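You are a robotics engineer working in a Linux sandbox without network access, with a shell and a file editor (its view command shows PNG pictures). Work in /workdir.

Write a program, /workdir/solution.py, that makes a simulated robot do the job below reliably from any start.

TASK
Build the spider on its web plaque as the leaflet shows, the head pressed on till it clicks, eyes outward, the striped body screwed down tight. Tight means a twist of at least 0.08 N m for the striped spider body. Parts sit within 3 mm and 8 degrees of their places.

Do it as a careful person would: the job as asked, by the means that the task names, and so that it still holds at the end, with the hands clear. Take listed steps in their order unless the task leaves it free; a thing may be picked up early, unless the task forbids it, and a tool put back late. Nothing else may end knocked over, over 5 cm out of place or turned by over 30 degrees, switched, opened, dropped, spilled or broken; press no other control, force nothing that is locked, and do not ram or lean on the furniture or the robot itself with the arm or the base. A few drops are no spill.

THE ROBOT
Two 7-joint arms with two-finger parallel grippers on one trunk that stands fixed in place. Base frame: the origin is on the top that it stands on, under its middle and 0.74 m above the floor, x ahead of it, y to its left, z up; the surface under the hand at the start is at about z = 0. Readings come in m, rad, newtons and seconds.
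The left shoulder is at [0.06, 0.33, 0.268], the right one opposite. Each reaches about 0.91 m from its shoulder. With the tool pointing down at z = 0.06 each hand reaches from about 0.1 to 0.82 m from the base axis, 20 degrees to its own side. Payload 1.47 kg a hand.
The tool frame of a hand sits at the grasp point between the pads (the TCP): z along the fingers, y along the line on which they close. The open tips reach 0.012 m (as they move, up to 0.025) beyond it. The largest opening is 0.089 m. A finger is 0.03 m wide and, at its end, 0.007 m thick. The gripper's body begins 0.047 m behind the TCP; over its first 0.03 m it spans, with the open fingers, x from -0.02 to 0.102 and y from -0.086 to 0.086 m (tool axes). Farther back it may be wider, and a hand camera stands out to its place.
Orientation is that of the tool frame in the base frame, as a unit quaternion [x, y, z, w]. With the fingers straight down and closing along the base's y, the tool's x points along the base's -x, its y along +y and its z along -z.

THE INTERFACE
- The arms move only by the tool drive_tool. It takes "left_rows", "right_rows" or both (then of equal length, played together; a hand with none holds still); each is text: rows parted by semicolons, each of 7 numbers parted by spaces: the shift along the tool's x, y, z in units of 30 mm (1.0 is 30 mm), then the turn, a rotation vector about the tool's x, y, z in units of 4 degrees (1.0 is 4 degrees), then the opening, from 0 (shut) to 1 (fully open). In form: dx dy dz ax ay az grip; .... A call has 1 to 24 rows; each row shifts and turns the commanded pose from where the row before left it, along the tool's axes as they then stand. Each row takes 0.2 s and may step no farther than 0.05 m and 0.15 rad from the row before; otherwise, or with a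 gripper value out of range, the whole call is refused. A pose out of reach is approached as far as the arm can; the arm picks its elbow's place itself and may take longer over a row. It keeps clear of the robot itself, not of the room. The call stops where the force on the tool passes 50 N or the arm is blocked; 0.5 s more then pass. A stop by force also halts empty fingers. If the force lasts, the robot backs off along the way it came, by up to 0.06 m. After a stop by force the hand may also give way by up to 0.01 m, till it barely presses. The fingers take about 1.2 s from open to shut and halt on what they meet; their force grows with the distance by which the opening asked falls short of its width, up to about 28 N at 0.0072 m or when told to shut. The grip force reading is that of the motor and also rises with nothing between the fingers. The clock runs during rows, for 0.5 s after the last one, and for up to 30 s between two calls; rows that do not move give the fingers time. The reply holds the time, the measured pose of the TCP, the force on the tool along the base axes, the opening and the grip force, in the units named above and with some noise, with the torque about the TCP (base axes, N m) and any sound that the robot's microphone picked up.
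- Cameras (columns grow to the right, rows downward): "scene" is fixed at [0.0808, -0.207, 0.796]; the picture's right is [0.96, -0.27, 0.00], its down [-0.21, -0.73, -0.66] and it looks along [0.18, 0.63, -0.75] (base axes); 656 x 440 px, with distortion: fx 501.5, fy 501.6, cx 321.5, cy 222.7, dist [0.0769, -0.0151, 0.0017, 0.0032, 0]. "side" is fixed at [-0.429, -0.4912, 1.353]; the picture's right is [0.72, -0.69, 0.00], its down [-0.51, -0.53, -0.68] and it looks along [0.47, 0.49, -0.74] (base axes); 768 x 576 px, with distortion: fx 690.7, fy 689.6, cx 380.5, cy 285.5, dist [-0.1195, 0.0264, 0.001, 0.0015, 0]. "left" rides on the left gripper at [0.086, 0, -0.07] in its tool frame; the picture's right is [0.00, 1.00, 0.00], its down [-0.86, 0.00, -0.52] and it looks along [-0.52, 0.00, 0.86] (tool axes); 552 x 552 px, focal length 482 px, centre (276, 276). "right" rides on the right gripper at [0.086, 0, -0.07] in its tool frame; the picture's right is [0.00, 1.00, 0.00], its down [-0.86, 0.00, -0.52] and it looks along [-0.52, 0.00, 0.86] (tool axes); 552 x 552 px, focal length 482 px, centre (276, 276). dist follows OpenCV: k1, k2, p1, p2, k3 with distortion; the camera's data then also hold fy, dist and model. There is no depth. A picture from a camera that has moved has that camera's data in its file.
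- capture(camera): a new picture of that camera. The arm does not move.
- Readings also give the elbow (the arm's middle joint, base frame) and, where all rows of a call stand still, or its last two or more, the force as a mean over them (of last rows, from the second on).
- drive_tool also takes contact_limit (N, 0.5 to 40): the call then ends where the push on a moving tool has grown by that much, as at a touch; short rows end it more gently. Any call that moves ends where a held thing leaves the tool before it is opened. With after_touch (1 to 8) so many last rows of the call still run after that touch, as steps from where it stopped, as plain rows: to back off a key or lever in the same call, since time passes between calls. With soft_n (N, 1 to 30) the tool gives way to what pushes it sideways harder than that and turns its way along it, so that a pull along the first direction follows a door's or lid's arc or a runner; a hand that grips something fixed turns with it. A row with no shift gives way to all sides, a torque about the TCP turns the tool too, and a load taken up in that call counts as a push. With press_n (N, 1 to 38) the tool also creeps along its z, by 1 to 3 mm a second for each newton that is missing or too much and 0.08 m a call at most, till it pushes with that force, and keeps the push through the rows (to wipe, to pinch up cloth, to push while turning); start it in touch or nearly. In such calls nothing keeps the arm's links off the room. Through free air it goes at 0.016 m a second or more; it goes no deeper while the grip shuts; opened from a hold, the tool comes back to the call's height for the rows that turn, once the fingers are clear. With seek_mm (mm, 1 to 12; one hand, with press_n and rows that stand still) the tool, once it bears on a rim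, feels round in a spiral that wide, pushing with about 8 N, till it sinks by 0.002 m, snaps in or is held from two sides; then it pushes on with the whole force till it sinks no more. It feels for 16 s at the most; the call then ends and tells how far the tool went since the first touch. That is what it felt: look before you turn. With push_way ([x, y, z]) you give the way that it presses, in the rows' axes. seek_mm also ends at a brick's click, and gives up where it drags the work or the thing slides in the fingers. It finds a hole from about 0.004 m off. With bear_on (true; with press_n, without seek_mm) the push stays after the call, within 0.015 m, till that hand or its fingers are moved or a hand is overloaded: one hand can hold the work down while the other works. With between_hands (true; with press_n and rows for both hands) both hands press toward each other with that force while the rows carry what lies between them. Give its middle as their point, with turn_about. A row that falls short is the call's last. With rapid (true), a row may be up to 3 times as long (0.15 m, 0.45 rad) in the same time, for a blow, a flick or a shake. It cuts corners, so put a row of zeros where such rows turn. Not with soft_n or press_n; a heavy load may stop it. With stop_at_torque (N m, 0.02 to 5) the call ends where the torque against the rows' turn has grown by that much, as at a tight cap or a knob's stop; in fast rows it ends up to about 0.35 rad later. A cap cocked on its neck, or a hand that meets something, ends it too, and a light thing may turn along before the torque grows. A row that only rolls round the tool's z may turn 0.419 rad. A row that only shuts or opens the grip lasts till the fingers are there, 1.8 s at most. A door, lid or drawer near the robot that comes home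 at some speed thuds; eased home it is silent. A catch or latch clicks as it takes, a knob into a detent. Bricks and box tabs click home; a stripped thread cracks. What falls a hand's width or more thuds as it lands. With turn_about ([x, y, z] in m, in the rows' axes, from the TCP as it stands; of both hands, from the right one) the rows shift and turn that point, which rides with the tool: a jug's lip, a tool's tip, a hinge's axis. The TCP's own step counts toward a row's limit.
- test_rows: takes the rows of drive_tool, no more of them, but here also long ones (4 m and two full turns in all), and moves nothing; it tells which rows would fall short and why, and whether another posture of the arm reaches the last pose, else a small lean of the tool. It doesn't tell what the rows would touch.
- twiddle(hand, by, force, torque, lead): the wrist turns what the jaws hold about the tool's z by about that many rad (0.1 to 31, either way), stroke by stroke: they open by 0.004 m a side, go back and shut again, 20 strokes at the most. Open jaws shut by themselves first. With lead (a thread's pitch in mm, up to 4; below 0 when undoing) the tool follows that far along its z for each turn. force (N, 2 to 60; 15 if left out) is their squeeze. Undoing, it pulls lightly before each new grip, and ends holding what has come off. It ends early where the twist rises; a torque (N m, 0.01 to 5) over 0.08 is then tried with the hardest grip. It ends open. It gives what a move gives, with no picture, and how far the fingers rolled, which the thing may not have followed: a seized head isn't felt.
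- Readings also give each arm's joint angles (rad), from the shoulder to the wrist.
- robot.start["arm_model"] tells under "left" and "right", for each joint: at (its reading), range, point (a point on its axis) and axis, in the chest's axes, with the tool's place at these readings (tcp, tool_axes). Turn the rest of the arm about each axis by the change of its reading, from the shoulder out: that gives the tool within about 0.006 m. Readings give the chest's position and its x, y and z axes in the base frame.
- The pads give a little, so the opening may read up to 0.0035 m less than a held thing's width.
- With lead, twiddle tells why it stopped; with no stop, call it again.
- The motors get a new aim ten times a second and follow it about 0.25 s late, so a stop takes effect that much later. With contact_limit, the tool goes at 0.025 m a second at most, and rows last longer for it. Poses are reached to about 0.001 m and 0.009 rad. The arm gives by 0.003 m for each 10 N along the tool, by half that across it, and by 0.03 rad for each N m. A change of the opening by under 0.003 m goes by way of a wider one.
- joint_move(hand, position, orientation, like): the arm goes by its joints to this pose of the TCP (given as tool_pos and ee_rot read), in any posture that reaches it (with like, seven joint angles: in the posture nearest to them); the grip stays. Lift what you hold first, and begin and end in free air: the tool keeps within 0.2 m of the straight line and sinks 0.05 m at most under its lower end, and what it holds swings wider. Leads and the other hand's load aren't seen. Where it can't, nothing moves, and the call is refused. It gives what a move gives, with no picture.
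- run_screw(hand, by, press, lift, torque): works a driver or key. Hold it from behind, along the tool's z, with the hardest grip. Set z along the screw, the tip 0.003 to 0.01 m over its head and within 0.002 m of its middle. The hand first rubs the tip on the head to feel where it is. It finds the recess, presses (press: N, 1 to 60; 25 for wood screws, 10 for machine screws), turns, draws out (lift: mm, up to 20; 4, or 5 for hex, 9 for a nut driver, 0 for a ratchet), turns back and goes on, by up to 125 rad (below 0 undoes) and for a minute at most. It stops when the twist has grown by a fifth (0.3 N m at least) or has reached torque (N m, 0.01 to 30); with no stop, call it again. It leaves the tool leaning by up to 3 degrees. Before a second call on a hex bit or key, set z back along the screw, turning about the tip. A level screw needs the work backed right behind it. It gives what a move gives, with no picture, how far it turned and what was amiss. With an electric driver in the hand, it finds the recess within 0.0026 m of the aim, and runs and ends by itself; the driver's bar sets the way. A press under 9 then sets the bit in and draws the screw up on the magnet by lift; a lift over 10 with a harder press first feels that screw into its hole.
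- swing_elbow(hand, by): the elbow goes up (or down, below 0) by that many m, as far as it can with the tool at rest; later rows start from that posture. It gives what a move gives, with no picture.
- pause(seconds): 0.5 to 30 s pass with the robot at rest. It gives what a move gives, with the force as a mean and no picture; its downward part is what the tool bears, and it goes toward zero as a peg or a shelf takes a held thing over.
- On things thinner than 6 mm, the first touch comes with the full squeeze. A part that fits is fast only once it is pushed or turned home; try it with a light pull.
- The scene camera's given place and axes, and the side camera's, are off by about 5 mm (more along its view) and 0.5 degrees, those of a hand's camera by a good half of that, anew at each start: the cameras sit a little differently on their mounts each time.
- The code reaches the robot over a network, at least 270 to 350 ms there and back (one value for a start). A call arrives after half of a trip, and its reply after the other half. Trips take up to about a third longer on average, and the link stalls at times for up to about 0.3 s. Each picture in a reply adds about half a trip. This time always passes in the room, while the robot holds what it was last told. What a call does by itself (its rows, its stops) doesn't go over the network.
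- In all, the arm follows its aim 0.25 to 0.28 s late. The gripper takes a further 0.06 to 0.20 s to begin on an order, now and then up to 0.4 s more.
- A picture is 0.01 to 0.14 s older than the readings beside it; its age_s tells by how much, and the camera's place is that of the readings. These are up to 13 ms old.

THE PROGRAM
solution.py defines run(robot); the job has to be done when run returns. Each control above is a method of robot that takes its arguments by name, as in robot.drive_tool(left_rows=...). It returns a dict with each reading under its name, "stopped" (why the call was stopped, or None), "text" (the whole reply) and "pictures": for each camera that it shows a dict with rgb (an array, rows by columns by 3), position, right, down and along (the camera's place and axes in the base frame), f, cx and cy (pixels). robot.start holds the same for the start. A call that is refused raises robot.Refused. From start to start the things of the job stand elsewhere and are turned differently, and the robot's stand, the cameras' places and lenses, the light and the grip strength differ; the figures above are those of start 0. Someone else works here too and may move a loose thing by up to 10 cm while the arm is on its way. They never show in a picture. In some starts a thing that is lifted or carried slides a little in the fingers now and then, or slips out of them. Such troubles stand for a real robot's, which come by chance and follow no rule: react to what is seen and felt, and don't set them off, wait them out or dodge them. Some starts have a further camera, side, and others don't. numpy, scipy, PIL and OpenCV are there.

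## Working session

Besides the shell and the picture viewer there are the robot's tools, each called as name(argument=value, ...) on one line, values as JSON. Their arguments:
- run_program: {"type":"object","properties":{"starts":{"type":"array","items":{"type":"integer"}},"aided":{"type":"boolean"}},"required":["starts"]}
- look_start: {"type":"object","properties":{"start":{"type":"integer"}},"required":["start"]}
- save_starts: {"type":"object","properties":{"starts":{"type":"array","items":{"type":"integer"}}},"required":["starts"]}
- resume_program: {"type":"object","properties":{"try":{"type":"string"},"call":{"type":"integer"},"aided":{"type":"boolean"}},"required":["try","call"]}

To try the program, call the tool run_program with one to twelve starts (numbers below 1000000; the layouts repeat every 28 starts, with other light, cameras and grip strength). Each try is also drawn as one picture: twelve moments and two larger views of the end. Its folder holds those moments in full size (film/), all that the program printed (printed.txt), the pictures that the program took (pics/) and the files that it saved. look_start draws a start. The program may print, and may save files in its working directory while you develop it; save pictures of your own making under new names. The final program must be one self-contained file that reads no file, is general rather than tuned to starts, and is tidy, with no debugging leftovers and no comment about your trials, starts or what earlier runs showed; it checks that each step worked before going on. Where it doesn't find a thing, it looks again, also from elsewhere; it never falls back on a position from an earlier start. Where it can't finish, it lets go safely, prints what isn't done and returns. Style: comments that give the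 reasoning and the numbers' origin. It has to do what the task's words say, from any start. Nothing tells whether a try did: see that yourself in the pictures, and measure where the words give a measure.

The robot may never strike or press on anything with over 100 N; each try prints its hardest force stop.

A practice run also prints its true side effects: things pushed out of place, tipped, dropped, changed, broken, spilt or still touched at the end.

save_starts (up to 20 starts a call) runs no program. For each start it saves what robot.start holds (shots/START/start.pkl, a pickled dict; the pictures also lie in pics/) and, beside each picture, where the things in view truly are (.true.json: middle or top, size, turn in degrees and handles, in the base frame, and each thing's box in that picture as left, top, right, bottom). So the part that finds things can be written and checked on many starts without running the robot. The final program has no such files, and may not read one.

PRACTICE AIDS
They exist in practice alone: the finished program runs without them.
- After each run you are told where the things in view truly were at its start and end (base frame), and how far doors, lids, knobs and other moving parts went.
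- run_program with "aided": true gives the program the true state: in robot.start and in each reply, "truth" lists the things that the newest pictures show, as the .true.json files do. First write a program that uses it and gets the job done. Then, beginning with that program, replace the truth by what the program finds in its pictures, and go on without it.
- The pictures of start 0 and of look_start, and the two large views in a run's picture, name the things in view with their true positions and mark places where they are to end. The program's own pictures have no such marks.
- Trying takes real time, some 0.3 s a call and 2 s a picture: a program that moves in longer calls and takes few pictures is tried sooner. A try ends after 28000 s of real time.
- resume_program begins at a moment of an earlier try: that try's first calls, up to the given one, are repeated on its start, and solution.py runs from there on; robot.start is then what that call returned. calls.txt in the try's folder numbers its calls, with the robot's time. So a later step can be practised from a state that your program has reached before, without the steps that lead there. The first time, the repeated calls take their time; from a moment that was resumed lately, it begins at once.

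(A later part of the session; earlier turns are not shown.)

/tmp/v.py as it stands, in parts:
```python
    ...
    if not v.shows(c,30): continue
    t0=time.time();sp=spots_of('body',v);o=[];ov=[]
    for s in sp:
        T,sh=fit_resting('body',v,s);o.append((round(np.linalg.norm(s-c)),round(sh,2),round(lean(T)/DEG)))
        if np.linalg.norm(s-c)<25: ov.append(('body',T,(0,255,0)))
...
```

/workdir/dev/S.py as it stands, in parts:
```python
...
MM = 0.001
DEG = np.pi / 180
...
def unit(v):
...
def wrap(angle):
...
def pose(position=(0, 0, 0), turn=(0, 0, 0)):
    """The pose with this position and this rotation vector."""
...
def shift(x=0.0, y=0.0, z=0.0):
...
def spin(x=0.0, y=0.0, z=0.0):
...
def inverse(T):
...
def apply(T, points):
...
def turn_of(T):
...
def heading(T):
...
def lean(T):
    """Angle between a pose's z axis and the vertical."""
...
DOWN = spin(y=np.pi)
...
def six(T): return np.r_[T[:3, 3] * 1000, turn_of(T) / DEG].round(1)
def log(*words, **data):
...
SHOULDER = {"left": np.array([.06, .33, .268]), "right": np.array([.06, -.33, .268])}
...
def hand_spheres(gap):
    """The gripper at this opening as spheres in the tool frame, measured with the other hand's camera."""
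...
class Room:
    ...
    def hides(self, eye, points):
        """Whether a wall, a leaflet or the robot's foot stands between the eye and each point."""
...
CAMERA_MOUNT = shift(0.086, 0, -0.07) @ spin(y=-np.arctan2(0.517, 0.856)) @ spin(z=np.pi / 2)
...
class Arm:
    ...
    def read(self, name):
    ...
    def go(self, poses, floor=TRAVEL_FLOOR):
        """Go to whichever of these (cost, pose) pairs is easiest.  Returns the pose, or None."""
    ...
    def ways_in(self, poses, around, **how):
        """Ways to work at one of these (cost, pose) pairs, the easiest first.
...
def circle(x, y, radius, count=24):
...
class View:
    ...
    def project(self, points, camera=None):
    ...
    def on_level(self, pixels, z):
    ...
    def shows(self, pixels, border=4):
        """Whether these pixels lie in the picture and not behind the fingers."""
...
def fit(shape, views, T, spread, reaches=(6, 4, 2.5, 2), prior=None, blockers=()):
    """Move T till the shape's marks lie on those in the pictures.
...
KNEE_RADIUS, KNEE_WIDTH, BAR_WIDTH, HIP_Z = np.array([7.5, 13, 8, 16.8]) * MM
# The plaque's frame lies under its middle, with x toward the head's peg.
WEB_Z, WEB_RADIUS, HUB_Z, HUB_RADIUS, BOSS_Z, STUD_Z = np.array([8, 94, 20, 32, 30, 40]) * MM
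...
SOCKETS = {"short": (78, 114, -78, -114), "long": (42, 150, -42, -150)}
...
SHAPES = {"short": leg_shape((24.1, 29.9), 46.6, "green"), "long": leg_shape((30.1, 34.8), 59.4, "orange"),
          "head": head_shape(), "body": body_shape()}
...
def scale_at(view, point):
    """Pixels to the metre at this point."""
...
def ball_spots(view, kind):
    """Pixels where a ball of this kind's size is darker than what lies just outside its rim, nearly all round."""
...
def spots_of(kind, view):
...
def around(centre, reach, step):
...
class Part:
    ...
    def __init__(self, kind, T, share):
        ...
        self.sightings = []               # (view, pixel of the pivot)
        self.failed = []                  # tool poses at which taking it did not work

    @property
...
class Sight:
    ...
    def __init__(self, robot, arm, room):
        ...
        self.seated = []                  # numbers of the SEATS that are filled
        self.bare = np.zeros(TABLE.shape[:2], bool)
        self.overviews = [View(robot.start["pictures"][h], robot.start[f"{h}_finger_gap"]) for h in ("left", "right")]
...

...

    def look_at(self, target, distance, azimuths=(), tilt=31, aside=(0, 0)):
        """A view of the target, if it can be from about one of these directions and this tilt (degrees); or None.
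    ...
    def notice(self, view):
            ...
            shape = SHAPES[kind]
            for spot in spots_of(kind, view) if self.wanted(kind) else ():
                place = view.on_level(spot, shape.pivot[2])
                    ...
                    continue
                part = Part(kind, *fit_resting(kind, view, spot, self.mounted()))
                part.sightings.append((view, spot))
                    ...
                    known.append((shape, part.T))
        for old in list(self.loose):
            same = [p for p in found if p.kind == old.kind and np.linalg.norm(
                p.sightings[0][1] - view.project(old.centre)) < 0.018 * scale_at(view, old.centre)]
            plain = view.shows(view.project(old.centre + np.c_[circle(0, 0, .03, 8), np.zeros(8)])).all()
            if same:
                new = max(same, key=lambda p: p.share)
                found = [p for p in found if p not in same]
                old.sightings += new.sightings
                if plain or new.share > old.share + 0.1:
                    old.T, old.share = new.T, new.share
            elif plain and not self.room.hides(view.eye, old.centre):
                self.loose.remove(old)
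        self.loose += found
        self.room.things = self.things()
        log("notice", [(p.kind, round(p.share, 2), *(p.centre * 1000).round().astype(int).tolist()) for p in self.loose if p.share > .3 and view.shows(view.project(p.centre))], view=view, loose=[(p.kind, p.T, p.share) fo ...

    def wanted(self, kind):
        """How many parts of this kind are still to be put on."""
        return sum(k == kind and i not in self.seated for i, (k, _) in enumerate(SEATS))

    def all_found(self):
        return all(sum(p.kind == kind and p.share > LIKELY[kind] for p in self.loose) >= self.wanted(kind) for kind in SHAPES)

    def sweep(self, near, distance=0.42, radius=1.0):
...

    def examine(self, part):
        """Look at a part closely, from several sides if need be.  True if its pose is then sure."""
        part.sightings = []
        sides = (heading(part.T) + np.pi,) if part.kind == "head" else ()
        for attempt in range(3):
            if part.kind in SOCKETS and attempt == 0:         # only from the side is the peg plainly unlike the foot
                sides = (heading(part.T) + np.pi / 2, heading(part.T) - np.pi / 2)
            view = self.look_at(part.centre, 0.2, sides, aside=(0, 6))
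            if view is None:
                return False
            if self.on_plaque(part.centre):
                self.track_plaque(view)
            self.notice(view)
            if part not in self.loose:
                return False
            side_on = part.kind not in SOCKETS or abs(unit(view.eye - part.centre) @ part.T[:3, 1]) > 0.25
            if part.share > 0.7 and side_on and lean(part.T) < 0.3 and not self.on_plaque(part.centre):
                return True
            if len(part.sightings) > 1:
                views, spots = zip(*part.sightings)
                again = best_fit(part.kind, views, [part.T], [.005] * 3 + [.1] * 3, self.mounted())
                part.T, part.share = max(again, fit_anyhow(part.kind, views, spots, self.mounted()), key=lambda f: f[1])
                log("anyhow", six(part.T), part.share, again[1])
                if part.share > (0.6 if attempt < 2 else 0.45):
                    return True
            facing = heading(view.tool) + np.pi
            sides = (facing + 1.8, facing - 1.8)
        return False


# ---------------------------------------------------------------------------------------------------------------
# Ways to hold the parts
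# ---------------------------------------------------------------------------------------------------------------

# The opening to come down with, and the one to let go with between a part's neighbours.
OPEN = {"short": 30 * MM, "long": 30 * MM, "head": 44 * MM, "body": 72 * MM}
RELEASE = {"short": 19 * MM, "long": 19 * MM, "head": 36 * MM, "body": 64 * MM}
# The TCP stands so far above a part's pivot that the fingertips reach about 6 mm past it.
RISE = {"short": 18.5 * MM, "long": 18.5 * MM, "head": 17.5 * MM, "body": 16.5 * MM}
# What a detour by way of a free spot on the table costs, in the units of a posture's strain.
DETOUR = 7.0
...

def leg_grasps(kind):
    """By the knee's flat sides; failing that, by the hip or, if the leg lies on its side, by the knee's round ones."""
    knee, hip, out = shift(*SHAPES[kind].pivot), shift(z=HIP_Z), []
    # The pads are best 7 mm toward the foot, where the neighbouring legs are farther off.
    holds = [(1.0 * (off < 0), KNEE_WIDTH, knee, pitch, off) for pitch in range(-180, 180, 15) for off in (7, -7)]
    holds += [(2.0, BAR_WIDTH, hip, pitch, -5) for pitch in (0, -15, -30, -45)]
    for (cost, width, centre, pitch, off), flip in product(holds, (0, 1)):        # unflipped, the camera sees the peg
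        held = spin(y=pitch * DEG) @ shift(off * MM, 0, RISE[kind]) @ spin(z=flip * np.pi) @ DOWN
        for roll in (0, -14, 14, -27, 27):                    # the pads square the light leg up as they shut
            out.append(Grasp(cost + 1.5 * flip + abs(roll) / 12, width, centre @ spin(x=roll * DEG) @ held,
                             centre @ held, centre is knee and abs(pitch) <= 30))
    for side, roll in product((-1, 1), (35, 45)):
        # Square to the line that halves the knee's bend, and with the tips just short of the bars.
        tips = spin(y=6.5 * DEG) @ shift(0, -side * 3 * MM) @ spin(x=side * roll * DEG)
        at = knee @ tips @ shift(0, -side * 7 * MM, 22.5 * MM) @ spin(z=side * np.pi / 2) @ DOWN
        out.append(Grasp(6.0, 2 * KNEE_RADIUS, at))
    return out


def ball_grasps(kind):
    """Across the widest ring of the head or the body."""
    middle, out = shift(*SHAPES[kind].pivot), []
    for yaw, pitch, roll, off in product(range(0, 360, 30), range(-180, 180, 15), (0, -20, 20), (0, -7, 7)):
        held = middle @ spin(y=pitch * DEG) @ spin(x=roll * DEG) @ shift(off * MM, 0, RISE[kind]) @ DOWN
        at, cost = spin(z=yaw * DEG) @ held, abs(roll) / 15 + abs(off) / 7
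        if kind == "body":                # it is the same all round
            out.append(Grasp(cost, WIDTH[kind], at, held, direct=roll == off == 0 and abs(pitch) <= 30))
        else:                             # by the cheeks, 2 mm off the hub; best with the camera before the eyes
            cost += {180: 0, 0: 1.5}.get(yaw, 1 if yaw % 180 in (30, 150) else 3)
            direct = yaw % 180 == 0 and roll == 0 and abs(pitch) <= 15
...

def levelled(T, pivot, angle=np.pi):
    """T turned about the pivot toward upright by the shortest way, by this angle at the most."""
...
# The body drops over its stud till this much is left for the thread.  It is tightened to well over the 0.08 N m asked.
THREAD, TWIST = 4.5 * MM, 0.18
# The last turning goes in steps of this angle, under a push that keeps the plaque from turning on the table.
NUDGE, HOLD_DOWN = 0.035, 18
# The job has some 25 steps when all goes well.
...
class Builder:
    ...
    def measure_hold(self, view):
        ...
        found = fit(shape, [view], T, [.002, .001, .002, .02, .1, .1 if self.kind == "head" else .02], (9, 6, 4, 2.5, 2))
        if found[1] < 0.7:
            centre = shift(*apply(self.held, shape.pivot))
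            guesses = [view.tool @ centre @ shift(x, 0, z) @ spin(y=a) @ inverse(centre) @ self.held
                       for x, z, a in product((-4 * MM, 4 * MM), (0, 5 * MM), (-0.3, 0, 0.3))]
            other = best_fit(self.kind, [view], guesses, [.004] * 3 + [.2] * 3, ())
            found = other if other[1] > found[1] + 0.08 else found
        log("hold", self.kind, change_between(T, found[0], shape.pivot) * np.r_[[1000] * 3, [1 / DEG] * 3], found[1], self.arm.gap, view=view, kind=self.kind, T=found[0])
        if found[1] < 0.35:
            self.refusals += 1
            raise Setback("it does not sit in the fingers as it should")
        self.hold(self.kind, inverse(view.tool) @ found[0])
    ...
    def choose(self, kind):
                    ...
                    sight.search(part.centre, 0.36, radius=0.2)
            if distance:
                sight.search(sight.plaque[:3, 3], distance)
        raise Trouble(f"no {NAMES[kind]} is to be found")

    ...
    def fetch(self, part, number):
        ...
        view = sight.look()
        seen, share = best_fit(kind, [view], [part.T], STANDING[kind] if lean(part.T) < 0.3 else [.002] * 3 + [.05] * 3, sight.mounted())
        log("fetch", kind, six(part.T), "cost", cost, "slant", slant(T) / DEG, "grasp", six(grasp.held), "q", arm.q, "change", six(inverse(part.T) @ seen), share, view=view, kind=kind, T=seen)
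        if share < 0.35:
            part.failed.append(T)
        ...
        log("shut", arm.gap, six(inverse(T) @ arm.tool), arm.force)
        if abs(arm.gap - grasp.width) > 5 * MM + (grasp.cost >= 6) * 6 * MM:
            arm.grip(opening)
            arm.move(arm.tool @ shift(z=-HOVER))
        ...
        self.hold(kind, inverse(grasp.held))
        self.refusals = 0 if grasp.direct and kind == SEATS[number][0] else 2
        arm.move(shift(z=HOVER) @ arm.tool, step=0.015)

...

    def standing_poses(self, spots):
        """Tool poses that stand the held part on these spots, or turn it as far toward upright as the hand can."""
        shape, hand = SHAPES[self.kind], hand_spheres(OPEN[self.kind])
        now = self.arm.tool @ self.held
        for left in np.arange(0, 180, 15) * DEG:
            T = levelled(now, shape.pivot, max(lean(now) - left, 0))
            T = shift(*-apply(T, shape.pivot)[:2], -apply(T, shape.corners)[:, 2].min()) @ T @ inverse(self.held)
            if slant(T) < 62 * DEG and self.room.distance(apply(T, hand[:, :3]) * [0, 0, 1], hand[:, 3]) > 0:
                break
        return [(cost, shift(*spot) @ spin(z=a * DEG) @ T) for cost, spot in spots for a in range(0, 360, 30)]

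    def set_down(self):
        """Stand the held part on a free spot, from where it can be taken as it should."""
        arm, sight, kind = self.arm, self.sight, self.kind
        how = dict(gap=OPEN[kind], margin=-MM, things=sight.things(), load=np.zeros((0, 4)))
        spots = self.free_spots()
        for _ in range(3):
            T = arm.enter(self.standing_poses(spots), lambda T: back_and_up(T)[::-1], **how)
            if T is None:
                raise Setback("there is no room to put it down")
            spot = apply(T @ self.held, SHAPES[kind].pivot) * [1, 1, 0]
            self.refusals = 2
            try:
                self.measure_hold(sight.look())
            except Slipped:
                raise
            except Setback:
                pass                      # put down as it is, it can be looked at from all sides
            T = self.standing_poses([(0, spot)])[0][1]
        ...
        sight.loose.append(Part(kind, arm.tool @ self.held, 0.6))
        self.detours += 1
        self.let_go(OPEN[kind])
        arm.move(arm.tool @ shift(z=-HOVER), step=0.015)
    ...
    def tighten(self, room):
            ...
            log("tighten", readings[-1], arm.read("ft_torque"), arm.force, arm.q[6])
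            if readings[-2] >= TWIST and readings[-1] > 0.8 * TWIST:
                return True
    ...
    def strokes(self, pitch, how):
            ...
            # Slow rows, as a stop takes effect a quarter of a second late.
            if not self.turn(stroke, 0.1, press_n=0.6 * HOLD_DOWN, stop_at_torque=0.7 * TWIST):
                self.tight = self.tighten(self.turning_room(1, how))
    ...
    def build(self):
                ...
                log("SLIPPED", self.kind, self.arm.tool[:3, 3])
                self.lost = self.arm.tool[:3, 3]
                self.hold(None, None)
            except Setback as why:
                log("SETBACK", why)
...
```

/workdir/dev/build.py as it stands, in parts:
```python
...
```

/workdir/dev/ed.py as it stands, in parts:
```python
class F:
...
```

View /workdir/pics/v1.png

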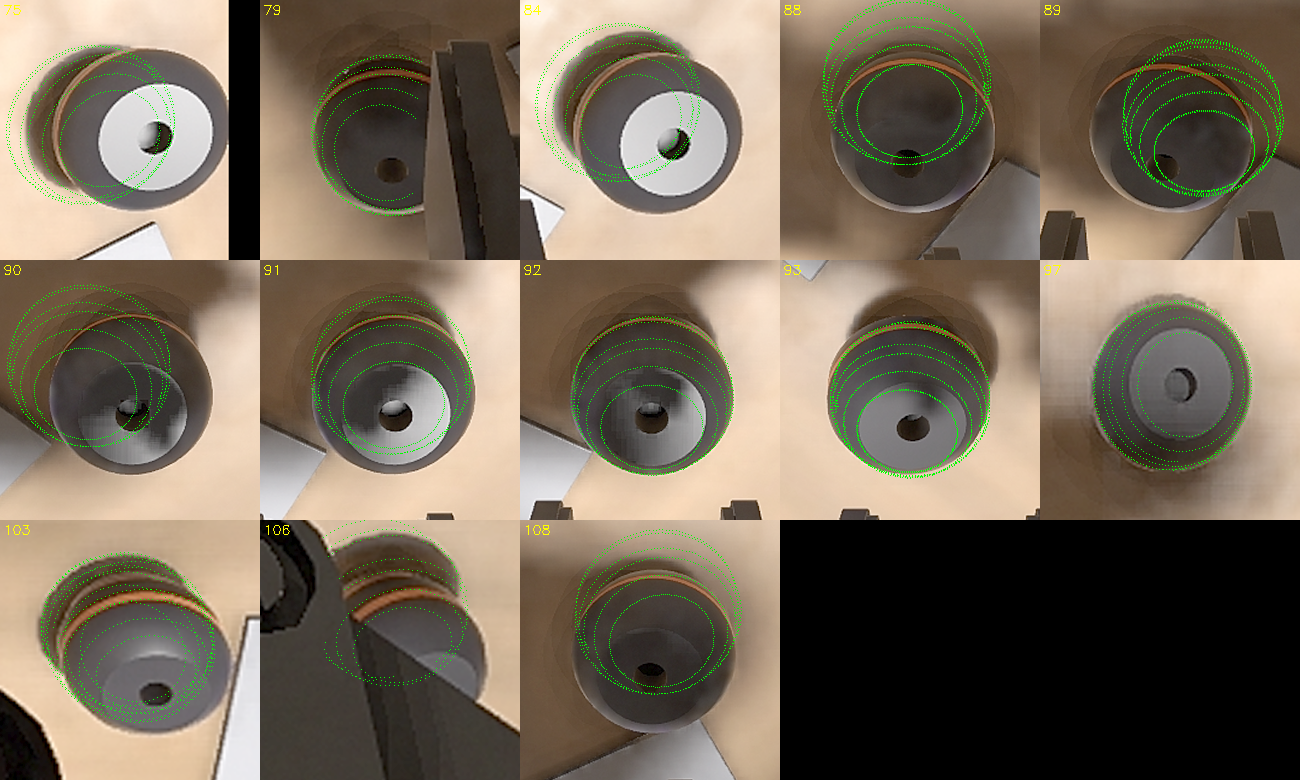

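```bash
cd /workdir; cat > /tmp/e4.py <<'E'
import sys;sys.path.insert(0,'/workdir/dev')
from ed import F
with F('40') as f:
    f.rep('def spots_of(kind, view):','def spots_of(kind, view, tumbled=False):')
    f.rep('''    return stripes + ball_spots(view, kind)                   # from below, the body is nearly all dark
''','''    return (ball_spots(view, kind) if tumbled or kind == "head" else []) + stripes       # its underside is all dark
''')
    f.rep('''def fit_resting(kind, view, spot, blockers=()):''','''def fit_resting(kind, view, spot, blockers=(), tumbled=False):''')
    f.between('''    elif likeliest(kind, fits)[1] < 0.7:''','''    T, share = likeliest(kind, fits)''','''    elif likeliest(kind, fits)[1] < 0.8 and tumbled:
        centre = view.on_level(spot, {"body": 23, "head": 14}[kind] * MM)      # a ball's middle is higher on its side
        guesses = likely_poses(kind, [view], around(centre, 3 * MM, 3 * MM), ANY_TURN[kind], 3)
        guesses.append(upside_down(kind, centre))
        fits.append(best_fit(kind, [view], guesses, [.003] * 3 + [.3] * 3, blockers))
''')
    f.rep('''def fit_resting(''','''def upside_down(kind, centre):
    return shift(*centre) @ spin(x=np.pi) @ shift(*-SHAPES[kind].pivot)


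def fit_resting(''')
    f.rep('''    guesses = likely_poses(kind, views, centres, ANY_TURN[kind], 5)
''','''    guesses = likely_poses(kind, views, centres, ANY_TURN[kind], 5) + [upside_down(kind, centre)] * (kind == "body")
''')
E
python3 /tmp/e4.py; python3 dev/build.py; sed -i "s/spots_of('body',v)/spots_of('body',v,True)/; s/fit_resting('body',v,s)/fit_resting('body',v,s,(),True)/" /tmp/v.py; python3 /tmp/v.py
```

```text
75 0.31 [(19, 0.51, 168), (281, 0.01, 0), (443, 0.0, 0)] 3.0
79 0.32 [(270, 0.11, 0), (3, 0.59, 168), (282, 0.24, 176), (30, 0.12, 0)] 3.9
84 0.31 [(18, 0.5, 166), (234, 0.0, 0), (349, 0.18, 0)] 2.8
88 0.21 [(14, 0.22, 170), (3, 0.66, 171), (59, 0.07, 0), (25, 0.26, 169)] 3.9
89 0.21 [(6, 0.83, 172), (108, 0.01, 0), (134, 0.0, 0), (15, 0.26, 177)] 3.7
90 0.2 [(3, 0.72, 170), (347, 0.1, 0), (75, 0.07, 0), (45, 0.09, 3)] 3.6
91 0.2 [(3, 0.78, 167), (44, 0.09, 0), (69, 0.11, 0), (42, 0.13, 0)] 4.7
92 0.21 [(3, 0.62, 175), (222, 0.06, 0), (128, 0.03, 0), (36, 0.15, 0)] 4.6
93 0.21 [(2, 0.56, 177), (216, 0.05, 0), (197, 0.05, 0), (93, 0.06, 0), (21, 0.23, 0)] 6.9
97 0.39 [(2, 0.95, 172), (197, 0.28, 177), (358, 0.09, 0), (402, 0.03, 0), (458, 0.06, 0)] 4.6
103 0.54 [(4, 0.55, 175), (203, 0.07, 0), (174, 0.11, 0), (8, 0.45, 176)] 4.4
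106 0.59 [(492, 0.12, 0), (352, 0.14, 0), (336, 0.24, 0), (22, 0.29, 0), (446, 0.05, 0)] 5.3
108 0.2 [(7, 0.75, 165), (234, 0.0, 0), (319, 0.15, 0), (33, 0.04, 0)] 5.1
```

View /workdir/pics/v1.png

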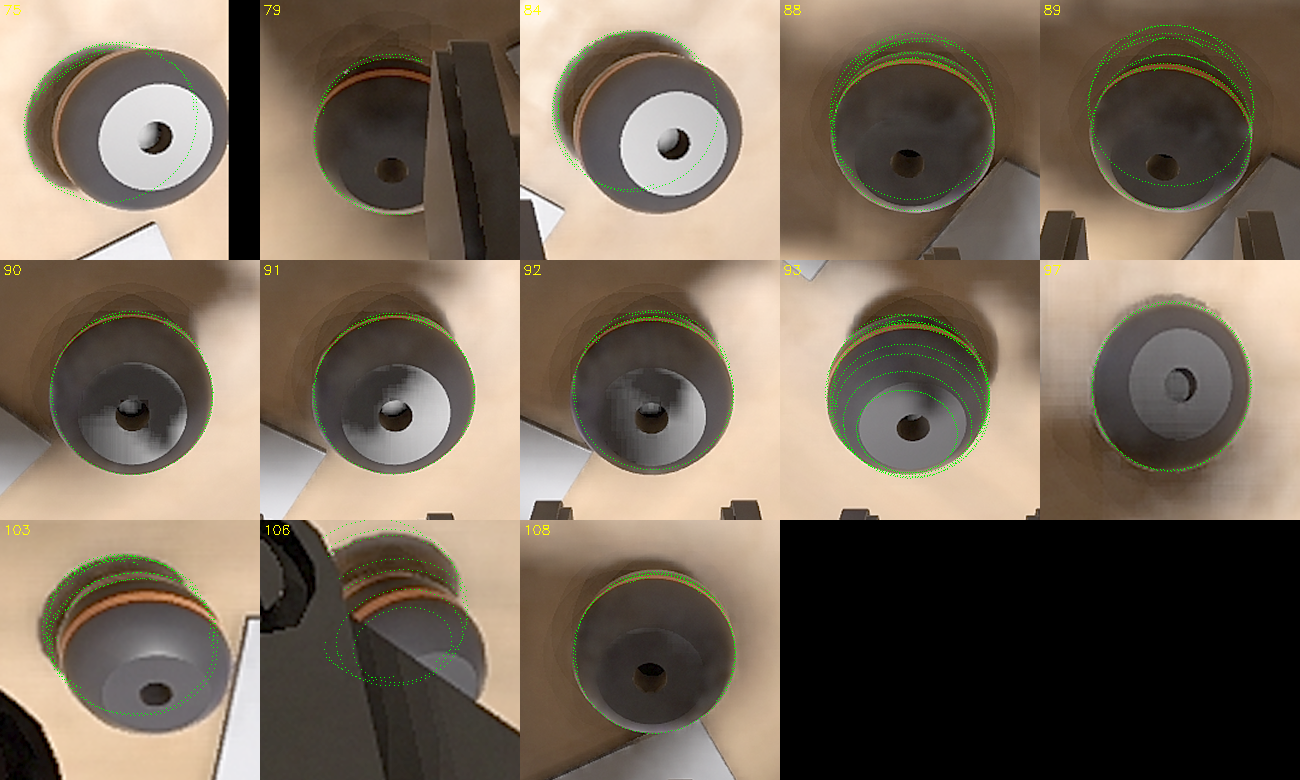

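```bash
cd /workdir; cat > /tmp/e5.py <<'E'
import sys;sys.path.insert(0,'/workdir/dev')
from ed import F
with F('50') as f:
    f.rep('''        self.failed = []                  # tool poses at which taking it did not work
''','''        self.looks = []                   # the directions from which it has been examined
        self.misses = 0                   # how many views in a row have not shown it
        self.failed = []                  # tool poses at which taking it did not work
''')
    f.rep('''        self.bare = np.zeros(''','''        self.tumbled = set()              # the kinds of which a part may no longer stand upright
        self.bare = np.zeros(''')
    f.between('    def look_at(','    # The plaque','''    def look_at(self, target, distance, azimuths=(), tilt=31, aside=(0, 0), shun=lambda way: 0):
        """A view of the target, if it can be from about one of these directions and this tilt (degrees); or None.

        `aside` turns the camera so that the target lies so many degrees to the right of and above the middle.
        `shun` gives a further cost for each direction from the target to the camera.
        """
        self.room.things, poses = self.things(), []
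        back = spin(z=np.pi / 2) @ shift(z=-distance) @ spin(-aside[1] * DEG, -aside[0] * DEG)
        for a, t, farther in product(np.arange(12) * 30 * DEG + sum(azimuths[:1]), (-15, 0, 15, 31, 42), (0, 0.06, 0.14)):
            camera = shift(*target) @ spin(z=a) @ spin(y=-t * DEG) @ DOWN @ shift(z=-farther) @ back
            if not self.room.hides(camera[:3, 3], np.asarray(target) + (0, 0, 0.01)):
                off = min([abs(wrap(a - wanted)) for wanted in azimuths], default=0)
                cost = 2.5 * off + abs(t - tilt) / 12 + 45 * farther + shun(unit(camera[:3, 3] - target))
                poses.append((cost, camera @ inverse(CAMERA_MOUNT)))
        return None if self.arm.go(poses) is None else self.look()

''')
    f.rep('''for spot in spots_of(kind, view) if self.wanted(kind) else ():''','''for spot in spots_of(kind, view, kind in self.tumbled) if self.wanted(kind) else ():''')
    f.rep('''fit_resting(kind, view, spot, self.mounted()))''','''fit_resting(kind, view, spot, self.mounted(), kind in self.tumbled))''')
    f.between('''        for old in list(self.loose):
            same =''','''        self.loose += found''','''        for old in list(self.loose):
            same = [p for p in found if p.kind == old.kind and np.linalg.norm(
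                p.sightings[0][1] - view.project(old.centre)) < 0.018 * scale_at(view, old.centre)]
            found = [p for p in found if p not in same]
            plain = view.shows(view.project(old.centre + np.c_[circle(0, 0, .03, 8), np.zeros(8)])).all()
            plain, likely = plain and not self.room.hides(view.eye, old.centre), old.share > LIKELY[old.kind]
            if plain and likely and all(p.share < 0.7 for p in same):      # it may be just where it was seen before
                T, share = best_fit(old.kind, [view], [old.T], [.003] * 3 + [.03] * 3, self.mounted())
                again = Part(old.kind, grounded(old.kind, view, T), share)
                again.sightings.append((view, view.project(again.centre)))
                same += [again] * (share > LIKELY[old.kind])
            if same:
                new = max(same, key=lambda p: p.share + 0.15 * rests_flat(p.kind, p.T))
                old.sightings, old.misses = old.sightings + new.sightings, 0
                if plain and new.share > 0.35 or new.share > old.share + 0.1:
                    old.T, old.share = new.T, new.share
            elif plain:                   # glare can hide a part from one side
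                old.misses += 1
                if old.misses > likely:
                    self.loose.remove(old)
''')
    f.rep('''        return all(sum(p.kind == kind and p.share > LIKELY[kind] for p in self.loose) >= self.wanted(kind) for kind in SHAPES)
''','''        found = [p.kind for p in self.loose if p.share > LIKELY[p.kind] and not p.misses]
        return all(found.count(kind) >= self.wanted(kind) for kind in SHAPES)
''')
    f.s=f.s[:f.s.index('    def examine(')]+'''    def examine(self, part):
        """Look at a part closely, from several sides if need be.  True if its pose is then sure."""
        kind, part.sightings = part.kind, []

        def side_on(way):
            """Only from the side is a leg's peg plainly unlike its foot."""
            return abs(way @ part.T[:3, 1]) if kind in SOCKETS else 1

        def shun(way):
            return 15 * max(0.4 - side_on(way), 0) + sum(24 * max(way @ other - 0.75, 0) for other in part.looks[-2:])

        for attempt in range(4):
            front = (heading(part.T) + np.pi,) if kind == "head" and not attempt else ()
            view = self.look_at(part.centre, 0.2, front, aside=(0, 6), shun=shun)
            if view is None:
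                return False
            part.looks.append(unit(view.eye - part.centre))
            if self.on_plaque(part.centre):
                self.track_plaque(view)
            self.notice(view)
            if part not in self.loose:
                return False
            if part.misses:
                continue
            if (part.share > 0.7 and side_on(part.looks[-1]) > 0.25 and rests_flat(kind, part.T)
                    and not self.on_plaque(part.centre) and (kind in SOCKETS or kind not in self.tumbled)):
                return True
            if len(part.sightings) > 1:
                part.T, part.share = self.weigh(part)
                log("anyhow", six(part.T), lean(part.T) / DEG, part.share)
                if part.share > (0.6 if attempt < 2 else 0.45):
                    return True
        return False

    def weigh(self, part):
        """A part's pose and share from all its sightings, but for the worst one if there are more than two."""
        kind, blockers = part.kind, self.mounted()
        views, spots = map(list, zip(*part.sightings))
        guesses = [part.T] + [turned_round(kind, part.T)] * (kind in SOCKETS)
        fits = [best_fit(kind, views, [T], [.005] * 3 + [.06] * 3, blockers) for T in guesses]
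        T, share = likeliest(kind, fits + fit_anyhow(kind, views, spots, blockers))
        if len(views) < 3:
            return T, share
        views.remove(min(views, key=lambda view: fit(SHAPES[kind], [view], T, [1e-4] * 6, (2,), blockers=blockers)[1]))
        return best_fit(kind, views, [T], [.003] * 3 + [.06] * 3, blockers)
'''
with F('60') as f:
    f.between('def leg_grasps(','def ball_grasps(','''def leg_grasps(kind):
    """By the knee's flat sides; failing that, by the hip.  A lying leg goes by the knee's round sides or by the shin."""
    knee, hip, out = shift(*SHAPES[kind].pivot), shift(z=HIP_Z), []
    # The pads are best 7 mm toward the foot, where the neighbouring legs are farther off.  A knee that lies on the
    # table can only be taken with their corners.
    pitches = range(-180, 180, 15)
    holds = [(1.0 * (off < 0), KNEE_WIDTH, knee, pitch, off, 0) for pitch in pitches for off in (7, -7)]
    holds += [(2.0, BAR_WIDTH, hip, pitch, -5, 0) for pitch in (0, -15, -30, -45)]
    holds += [(4.0, KNEE_WIDTH, knee, pitch, off, 3.5) for pitch in pitches for off in (11, -11) if abs(pitch) > 30]
    for (cost, width, centre, pitch, off, back), flip in product(holds, (0, 1)):  # unflipped, the camera sees the peg
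        held = spin(y=pitch * DEG) @ shift(off * MM, 0, RISE[kind] + back * MM) @ spin(z=flip * np.pi) @ DOWN
        # The pads square the light leg up as they shut; from 27 degrees they may hold it askew instead.
        for roll, extra in ((0, 0), (-14, 1.2), (14, 1.2), (-27, 3), (27, 3)):
            out.append(Grasp(cost + 1.5 * flip + extra, width, centre @ spin(x=roll * DEG) @ held, centre @ held,
                             centre is knee and abs(pitch) <= 30 and abs(roll) < 20))
    for side, roll, skew, flip in product((-1, 1), (35, 45, 55), (0, -14, 14), (0, 1)):
        # Square to the line that halves the knee's bend, and with the tips just short of the bars.
        tips = spin(y=(6.5 + skew) * DEG) @ shift(0, -side * 3 * MM) @ spin(x=side * roll * DEG)
        at = knee @ tips @ shift(0, -side * 7 * MM, 22.5 * MM) @ spin(z=(side / 2 + flip) * np.pi) @ DOWN
        out.append(Grasp(6.0 + abs(skew) / 7, 2 * KNEE_RADIUS, at))
    foot = SHAPES[kind].solids[3].corners[4, 0]
    along = np.array([foot, 0, 0]) - SHAPES[kind].pivot
    shin = knee @ shift(*0.7 * along) @ spin(y=np.arctan2(-along[2], along[0]))
    for side, flip in product((-1, 1), (0, 1)):               # good only for laying it down another way round
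        out.append(Grasp(14.0, BAR_WIDTH, shin @ spin(x=side * np.pi / 2) @ shift(z=23.5 * MM) @ spin(z=flip * np.pi) @ DOWN))
    return out


''')
    f.between('def levelled(','\0','') if False else None
    f.s=f.s[:f.s.index('def levelled(')]+'''def raised(T, axis, left=0.0):
    """T's rotation, turned by the shortest way till this axis (in the base frame) is only `left` off straight up."""
    angle = max(np.arccos(np.clip(axis[2], -1, 1)) - left, 0)
    return pose(turn=unit(np.cross(axis, (0, 0, 1)) + 1e-9 * T[:3, 1]) * angle) @ pose(turn=turn_of(T))
'''
with F('70') as f:
    f.between('''        if found[1] < 0.7:
            centre = shift''','''        log("hold"''','''        if found[1] < 0.7:
            # With the pads flat on its sides, a leg can only slide and turn between them.
            flat = self.kind in SOCKETS and min(abs(self.arm.gap - w) for w in (KNEE_WIDTH, BAR_WIDTH)) < 1.3 * MM
            flat = flat and abs(self.held[1, 1]) > 0.9
            centre, rolls = shift(*apply(self.held, shape.pivot)), (0,) if flat or self.kind not in SOCKETS else (0, -.35, .35)
            guesses = [view.tool @ centre @ shift(x, 0, z) @ spin(a, b) @ inverse(centre) @ self.held
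                       for x, z, a, b in product((-4 * MM, 4 * MM), (0, 5 * MM), rolls, (-0.3, 0, 0.3))]
            other = best_fit(self.kind, [view], guesses, [.004, .001, .004, .02, .2, .02] if flat else [.004] * 3 + [.15] * 3, ())
            found = other if other[1] > found[1] + 0.08 else found
''')
    f.rep('''            if distance:
                sight.search(''','''            if distance:
                sight.tumbled.add(kind)
                sight.search(''')
    f.rep('''[.002] * 3 + [.05] * 3, sight.mounted())
''','''[.002] * 3 + [.05] * 3, sight.mounted())
        seen = grounded(kind, view, seen)
''')
    f.rep('''        if abs(arm.gap - grasp.width) > 5 * MM + (grasp.cost >= 6) * 6 * MM:
''','''        if not -3.5 * MM < arm.gap - grasp.width < 7 * MM + (grasp.width == 2 * KNEE_RADIUS) * 4 * MM:
''')
    f.rep('''        self.refusals = 0 if grasp.direct and kind == SEATS[number][0] else 2
''','''        self.refusals = 0 if grasp.direct and kind == SEATS[number][0] and arm.gap < grasp.width + 2.5 * MM else 2
''')
    f.between('''    def standing_poses(''','''    def set_down(''','''    def standing_poses(self, spots):
        """Tool poses that stand the held part on these spots, or turn it as far toward upright as the hand can.

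        A leg that would fall over sideways is laid down instead, with its knee pointing away from the arm: the hand
        can then take it from there and stand it up.
        """
        shape, hand = SHAPES[self.kind], hand_spheres(OPEN[self.kind])
        now = self.arm.tool @ self.held

        def on_table(T):
            return shift(*-apply(T, shape.pivot)[:2], -apply(T, shape.corners)[:, 2].min()) @ T

        for left in np.arange(0, 180, 15) * DEG:
            T = on_table(raised(now, now[:3, 2], left))
            tool = T @ inverse(self.held)
            if slant(tool) < 62 * DEG and (apply(tool, hand[:, :3])[:, 2] - hand[:, 3]).min() > 0:
                break
        lying = self.kind in SOCKETS and abs(T[2, 1]) > 0.15
        if lying:
            T = on_table(raised(now, now[:3, 1] * np.sign(now[2, 1])))
        out = []
        for (cost, spot), a in product(spots, range(0, 360, 30)):
            there = shift(*spot) @ spin(z=a * DEG) @ T
            inward = 1 - there[:3, 2] @ unit((spot - SHOULDER["left"]) * [1, 1, 0])
            out.append((cost + 5 * lying * inward, there @ inverse(self.held)))
        return out

''')
    f.rep('''        self.detours += 1
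''','''        sight.tumbled |= {kind} if lean(arm.tool @ self.held) > 0.2 else set()
        self.detours += 1
''')
    f.rep('''                self.lost = self.arm.tool[:3, 3]
''','''                self.lost = self.arm.tool[:3, 3]
                self.sight.tumbled.add(self.kind)
''')
    f.rep('''THREAD, TWIST = 4.5 * MM, 0.18''','''THREAD, TWIST = 4.5 * MM, 0.24''')
    f.rep('NUDGE, HOLD_DOWN = 0.035, 18','NUDGE, HOLD_DOWN = 0.027, 18')
    f.rep('stop_at_torque=0.7 * TWIST','stop_at_torque=0.55 * TWIST')
    f.rep('readings[-1] > 0.8 * TWIST','readings[-1] > 0.7 * TWIST')
E
python3 /tmp/e5.py; python3 dev/build.py; grep -n "standing_poses(\[" src/70*; cat > /tmp/v.py <<'E'
import sys,time;sys.path.insert(0,'/workdir/dev')
from feas2 import *
b=builder(8);arm=b.arm;sight=b.sight;sight.seated=[0,1,2,3,4]
print(SHAPES['long'].solids[3].corners[4],SHAPES['short'].solids[3].corners[4])
for r,az in ((.2,-1),(.3,-.9),(.4,-.8),(.5,-.9)):
  o=[]
  for rel in range(0,360,30):
    T=spin(z=az+rel*DEG+np.pi/2)@spin(x=np.pi/2);piv=SHAPES['long'].pivot
    T=T@spin(x=-.07)
    T=shift(.06+r*np.cos(az),.33+r*np.sin(az),.0068)@shift(*-apply(T,piv))@T
    part=Part('long',T,.9);sight.loose=[part];t0=time.time()
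    how=dict(gap=OPEN['long'],margin=2.5*MM,things=sight.things(but=part),floor=0)
    poses=b.grasp_poses(part,5,how)
    w=next(arm.ways_in([p[:2] for p in poses],back_and_up,**how),None)
    if w:
        c,G,g=next(p for p in poses if p[1] is w[1]);o.append(f"{rel}:c{g.cost:.0f} s{slant(G)/DEG:.0f} q{w[0][5]:.1f}")
    else: o.append(f'{rel}:NONE')
  print(r,T[:3,2].round(2),len(poses),' | '.join(o),flush=True)
print([(round(g.cost),round(slant(G)/DEG),round(slant(g.held)/DEG)) for c,G,g in poses])
E
python3 /tmp/v.py
```

```text
258:            T = self.standing_poses([(0, spot)])[0][1]
[ 0.054 -0.004  0.   ] [ 0.042 -0.004  0.   ]
0.2 [ 0.05 -1.    0.07] 15 0:c6 s41 q1.3 | 30:c6 s41 q1.2 | 60:c6 s41 q1.2 | 90:c6 s41 q1.2 | 120:c6 s41 q-0.7 | 150:c8 s31 q-0.5 | 180:NONE | 210:c6 s51 q-0.5 | 240:c6 s41 q1.1 | 270:c6 s31 q0.9 | 300:c6 s31 q1.0 | 330:c6 s41 q1.3
0.3 [ 0.15 -0.99  0.07] 15 0:c6 s41 q1.4 | 30:c6 s41 q1.3 | 60:c6 s41 q1.1 | 90:c6 s41 q1.0 | 120:c6 s31 q0.7 | 150:c8 s41 q-0.6 | 180:NONE | 210:c6 s31 q0.4 | 240:c6 s31 q0.6 | 270:c6 s41 q1.2 | 300:c6 s41 q1.4 | 330:c6 s41 q1.5
0.4 [ 0.24 -0.97  0.07] 15 0:c6 s41 q1.6 | 30:c6 s41 q1.5 | 60:c6 s41 q1.2 | 90:c6 s41 q0.8 | 120:c6 s41 q0.7 | 150:c6 s41 q0.4 | 180:c6 s41 q0.4 | 210:c6 s41 q0.4 | 240:c6 s41 q1.1 | 270:c6 s41 q1.2 | 300:c6 s41 q1.5 | 330:c6 s41 q1.6
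0.5 [ 0.15 -0.99  0.07] 15 0:c6 s41 q2.0 | 30:c6 s41 q1.7 | 60:c6 s41 q1.3 | 90:c6 s41 q0.8 | 120:c6 s41 q0.6 | 150:c6 s41 q-0.4 | 180:c6 s41 q0.4 | 210:c6 s41 q0.7 | 240:c6 s41 q1.1 | 270:c6 s41 q1.3 | 300:c6 s41 q1.6 | 330:c8 s41 q1.8
[(6, 51, 36), (8, 51, 36), (8, 51, 40), (6, 41, 45), (6, 41, 45), (8, 41, 45), (8, 41, 45), (8, 41, 49), (8, 41, 49), (6, 31, 55), (6, 31, 55), (8, 31, 55), (8, 31, 55), (8, 31, 58), (8, 31, 58)]
```

```bash
cd /workdir; cat > /tmp/e6.py <<'E'
import sys;sys.path.insert(0,'/workdir/dev')
from ed import F
with F('60') as f:
    f.rep('''    foot = SHAPES[kind].solids[3].corners[4, 0]
    along = np.array([foot, 0, 0]) - SHAPES[kind].pivot
''','''    along = SHAPES[kind].spheres[-2, :3] - SHAPES[kind].pivot                     # from the knee to the foot
''')
    f.rep('shift(*0.7 * along)','shift(*0.75 * along)')
    f.rep('shift(z=23.5 * MM) @ spin(z=flip','shift(z=24.7 * MM) @ spin(z=flip')
E
python3 /tmp/e6.py; python3 dev/build.py; sed -i 's/((.2,-1),(.3,-.9),(.4,-.8),(.5,-.9))/((.2,-1),(.3,-.9))/' /tmp/v.py; python3 /tmp/v.py
cat > dev/x_drop.py <<'E'


# ---- practice harness: drops each part once
SEATS = [SEATS[0], SEATS[1], SEATS[5], SEATS[9]]
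BODY = 3
MAX_STEPS = 60
_put_on = Builder.put_on
_dropped = set()
def _dropping(self, number):
    if number in _dropped:
        return _put_on(self, number)
    _dropped.add(number)
    arm = self.arm
    rng = np.random.default_rng(int(abs(self.sight.correction[0, 3]) * 1e8) + number)
    for _ in range(20):
        f = rng.uniform(0.1, 1.0)
        at = (1 - f) * arm.tool[:3, 3] + f * self.sight.plaque[:3, 3]
        at[2] = rng.uniform(0.1, 0.17)
        T = shift(*at) @ spin(*rng.normal(0, .25, 2)) @ spin(z=heading(arm.tool) + np.pi) @ DOWN
        if arm.go([(0, T)]) is not None:
            break
    log("DROP", self.kind, at)
    kind = self.kind
    arm.least_gap = -np.inf
    arm.opening = min(1.0, (arm.gap + 0.012) / FULL_GAP)
    d = rng.normal(0, 0.12, 2)
    arm.drive([np.r_[d, 0, 0, 0, 0, arm.opening]] * 4)
    raise Slipped("dropped")
Builder.put_on = _dropping
Builder.screw = lambda self: setattr(self, "tight", True)
E
python3 dev/build.py 99 dev/x_drop.py; tail -5 solution.py
```

```text
[ 0.054 -0.004  0.   ] [ 0.042 -0.004  0.   ]
0.2 [ 0.05 -1.    0.07] 17 0:c6 s41 q1.3 | 30:c6 s41 q1.2 | 60:c6 s41 q1.2 | 90:c6 s41 q1.2 | 120:c6 s41 q-0.7 | 150:c8 s31 q-0.5 | 180:c14 s4 q0.8 | 210:c6 s51 q-0.5 | 240:c6 s41 q1.1 | 270:c6 s31 q0.9 | 300:c6 s31 q1.0 | 330:c6 s41 q1.3
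0.3 [ 0.15 -0.99  0.07] 17 0:c6 s41 q1.4 | 30:c6 s41 q1.3 | 60:c6 s41 q1.1 | 90:c6 s41 q1.0 | 120:c6 s31 q0.7 | 150:c8 s41 q-0.6 | 180:c14 s4 q0.7 | 210:c6 s31 q0.4 | 240:c6 s31 q0.6 | 270:c6 s41 q1.2 | 300:c6 s41 q1.4 | 330:c6 s41 q1.5
[(6, 51, 36), (8, 51, 36), (8, 51, 40), (6, 41, 45), (6, 41, 45), (8, 41, 45), (8, 41, 45), (8, 41, 49), (8, 41, 49), (6, 31, 55), (6, 31, 55), (8, 31, 55), (8, 31, 55), (8, 31, 58), (8, 31, 58), (14, 4, 90), (14, 4, 90)]
    d = rng.normal(0, 0.12, 2)
    arm.drive([np.r_[d, 0, 0, 0, 0, arm.opening]] * 4)
    raise Slipped("dropped")
Builder.put_on = _dropping
Builder.screw = lambda self: setattr(self, "tight", True)
```

```bash
cd /workdir; python3 - <<'E'
s=open('dev/x_drop.py').read()
s=s.replace('''    kind = self.kind
''','''    kind = self.kind
    for p in self.sight.loose:
        if p.kind == kind and p.share > 0.45:
            p.failed += [np.eye(4)] * 30
''')
s+='''Sight.wanted = lambda self, kind: (4 if kind in SOCKETS else 1) - sum(SEATS[i][0] == kind for i in self.seated)
'''
open('dev/x_drop.py','w').write(s)
E
python3 dev/build.py 99 dev/x_drop.py
```

```text
(no output)
```

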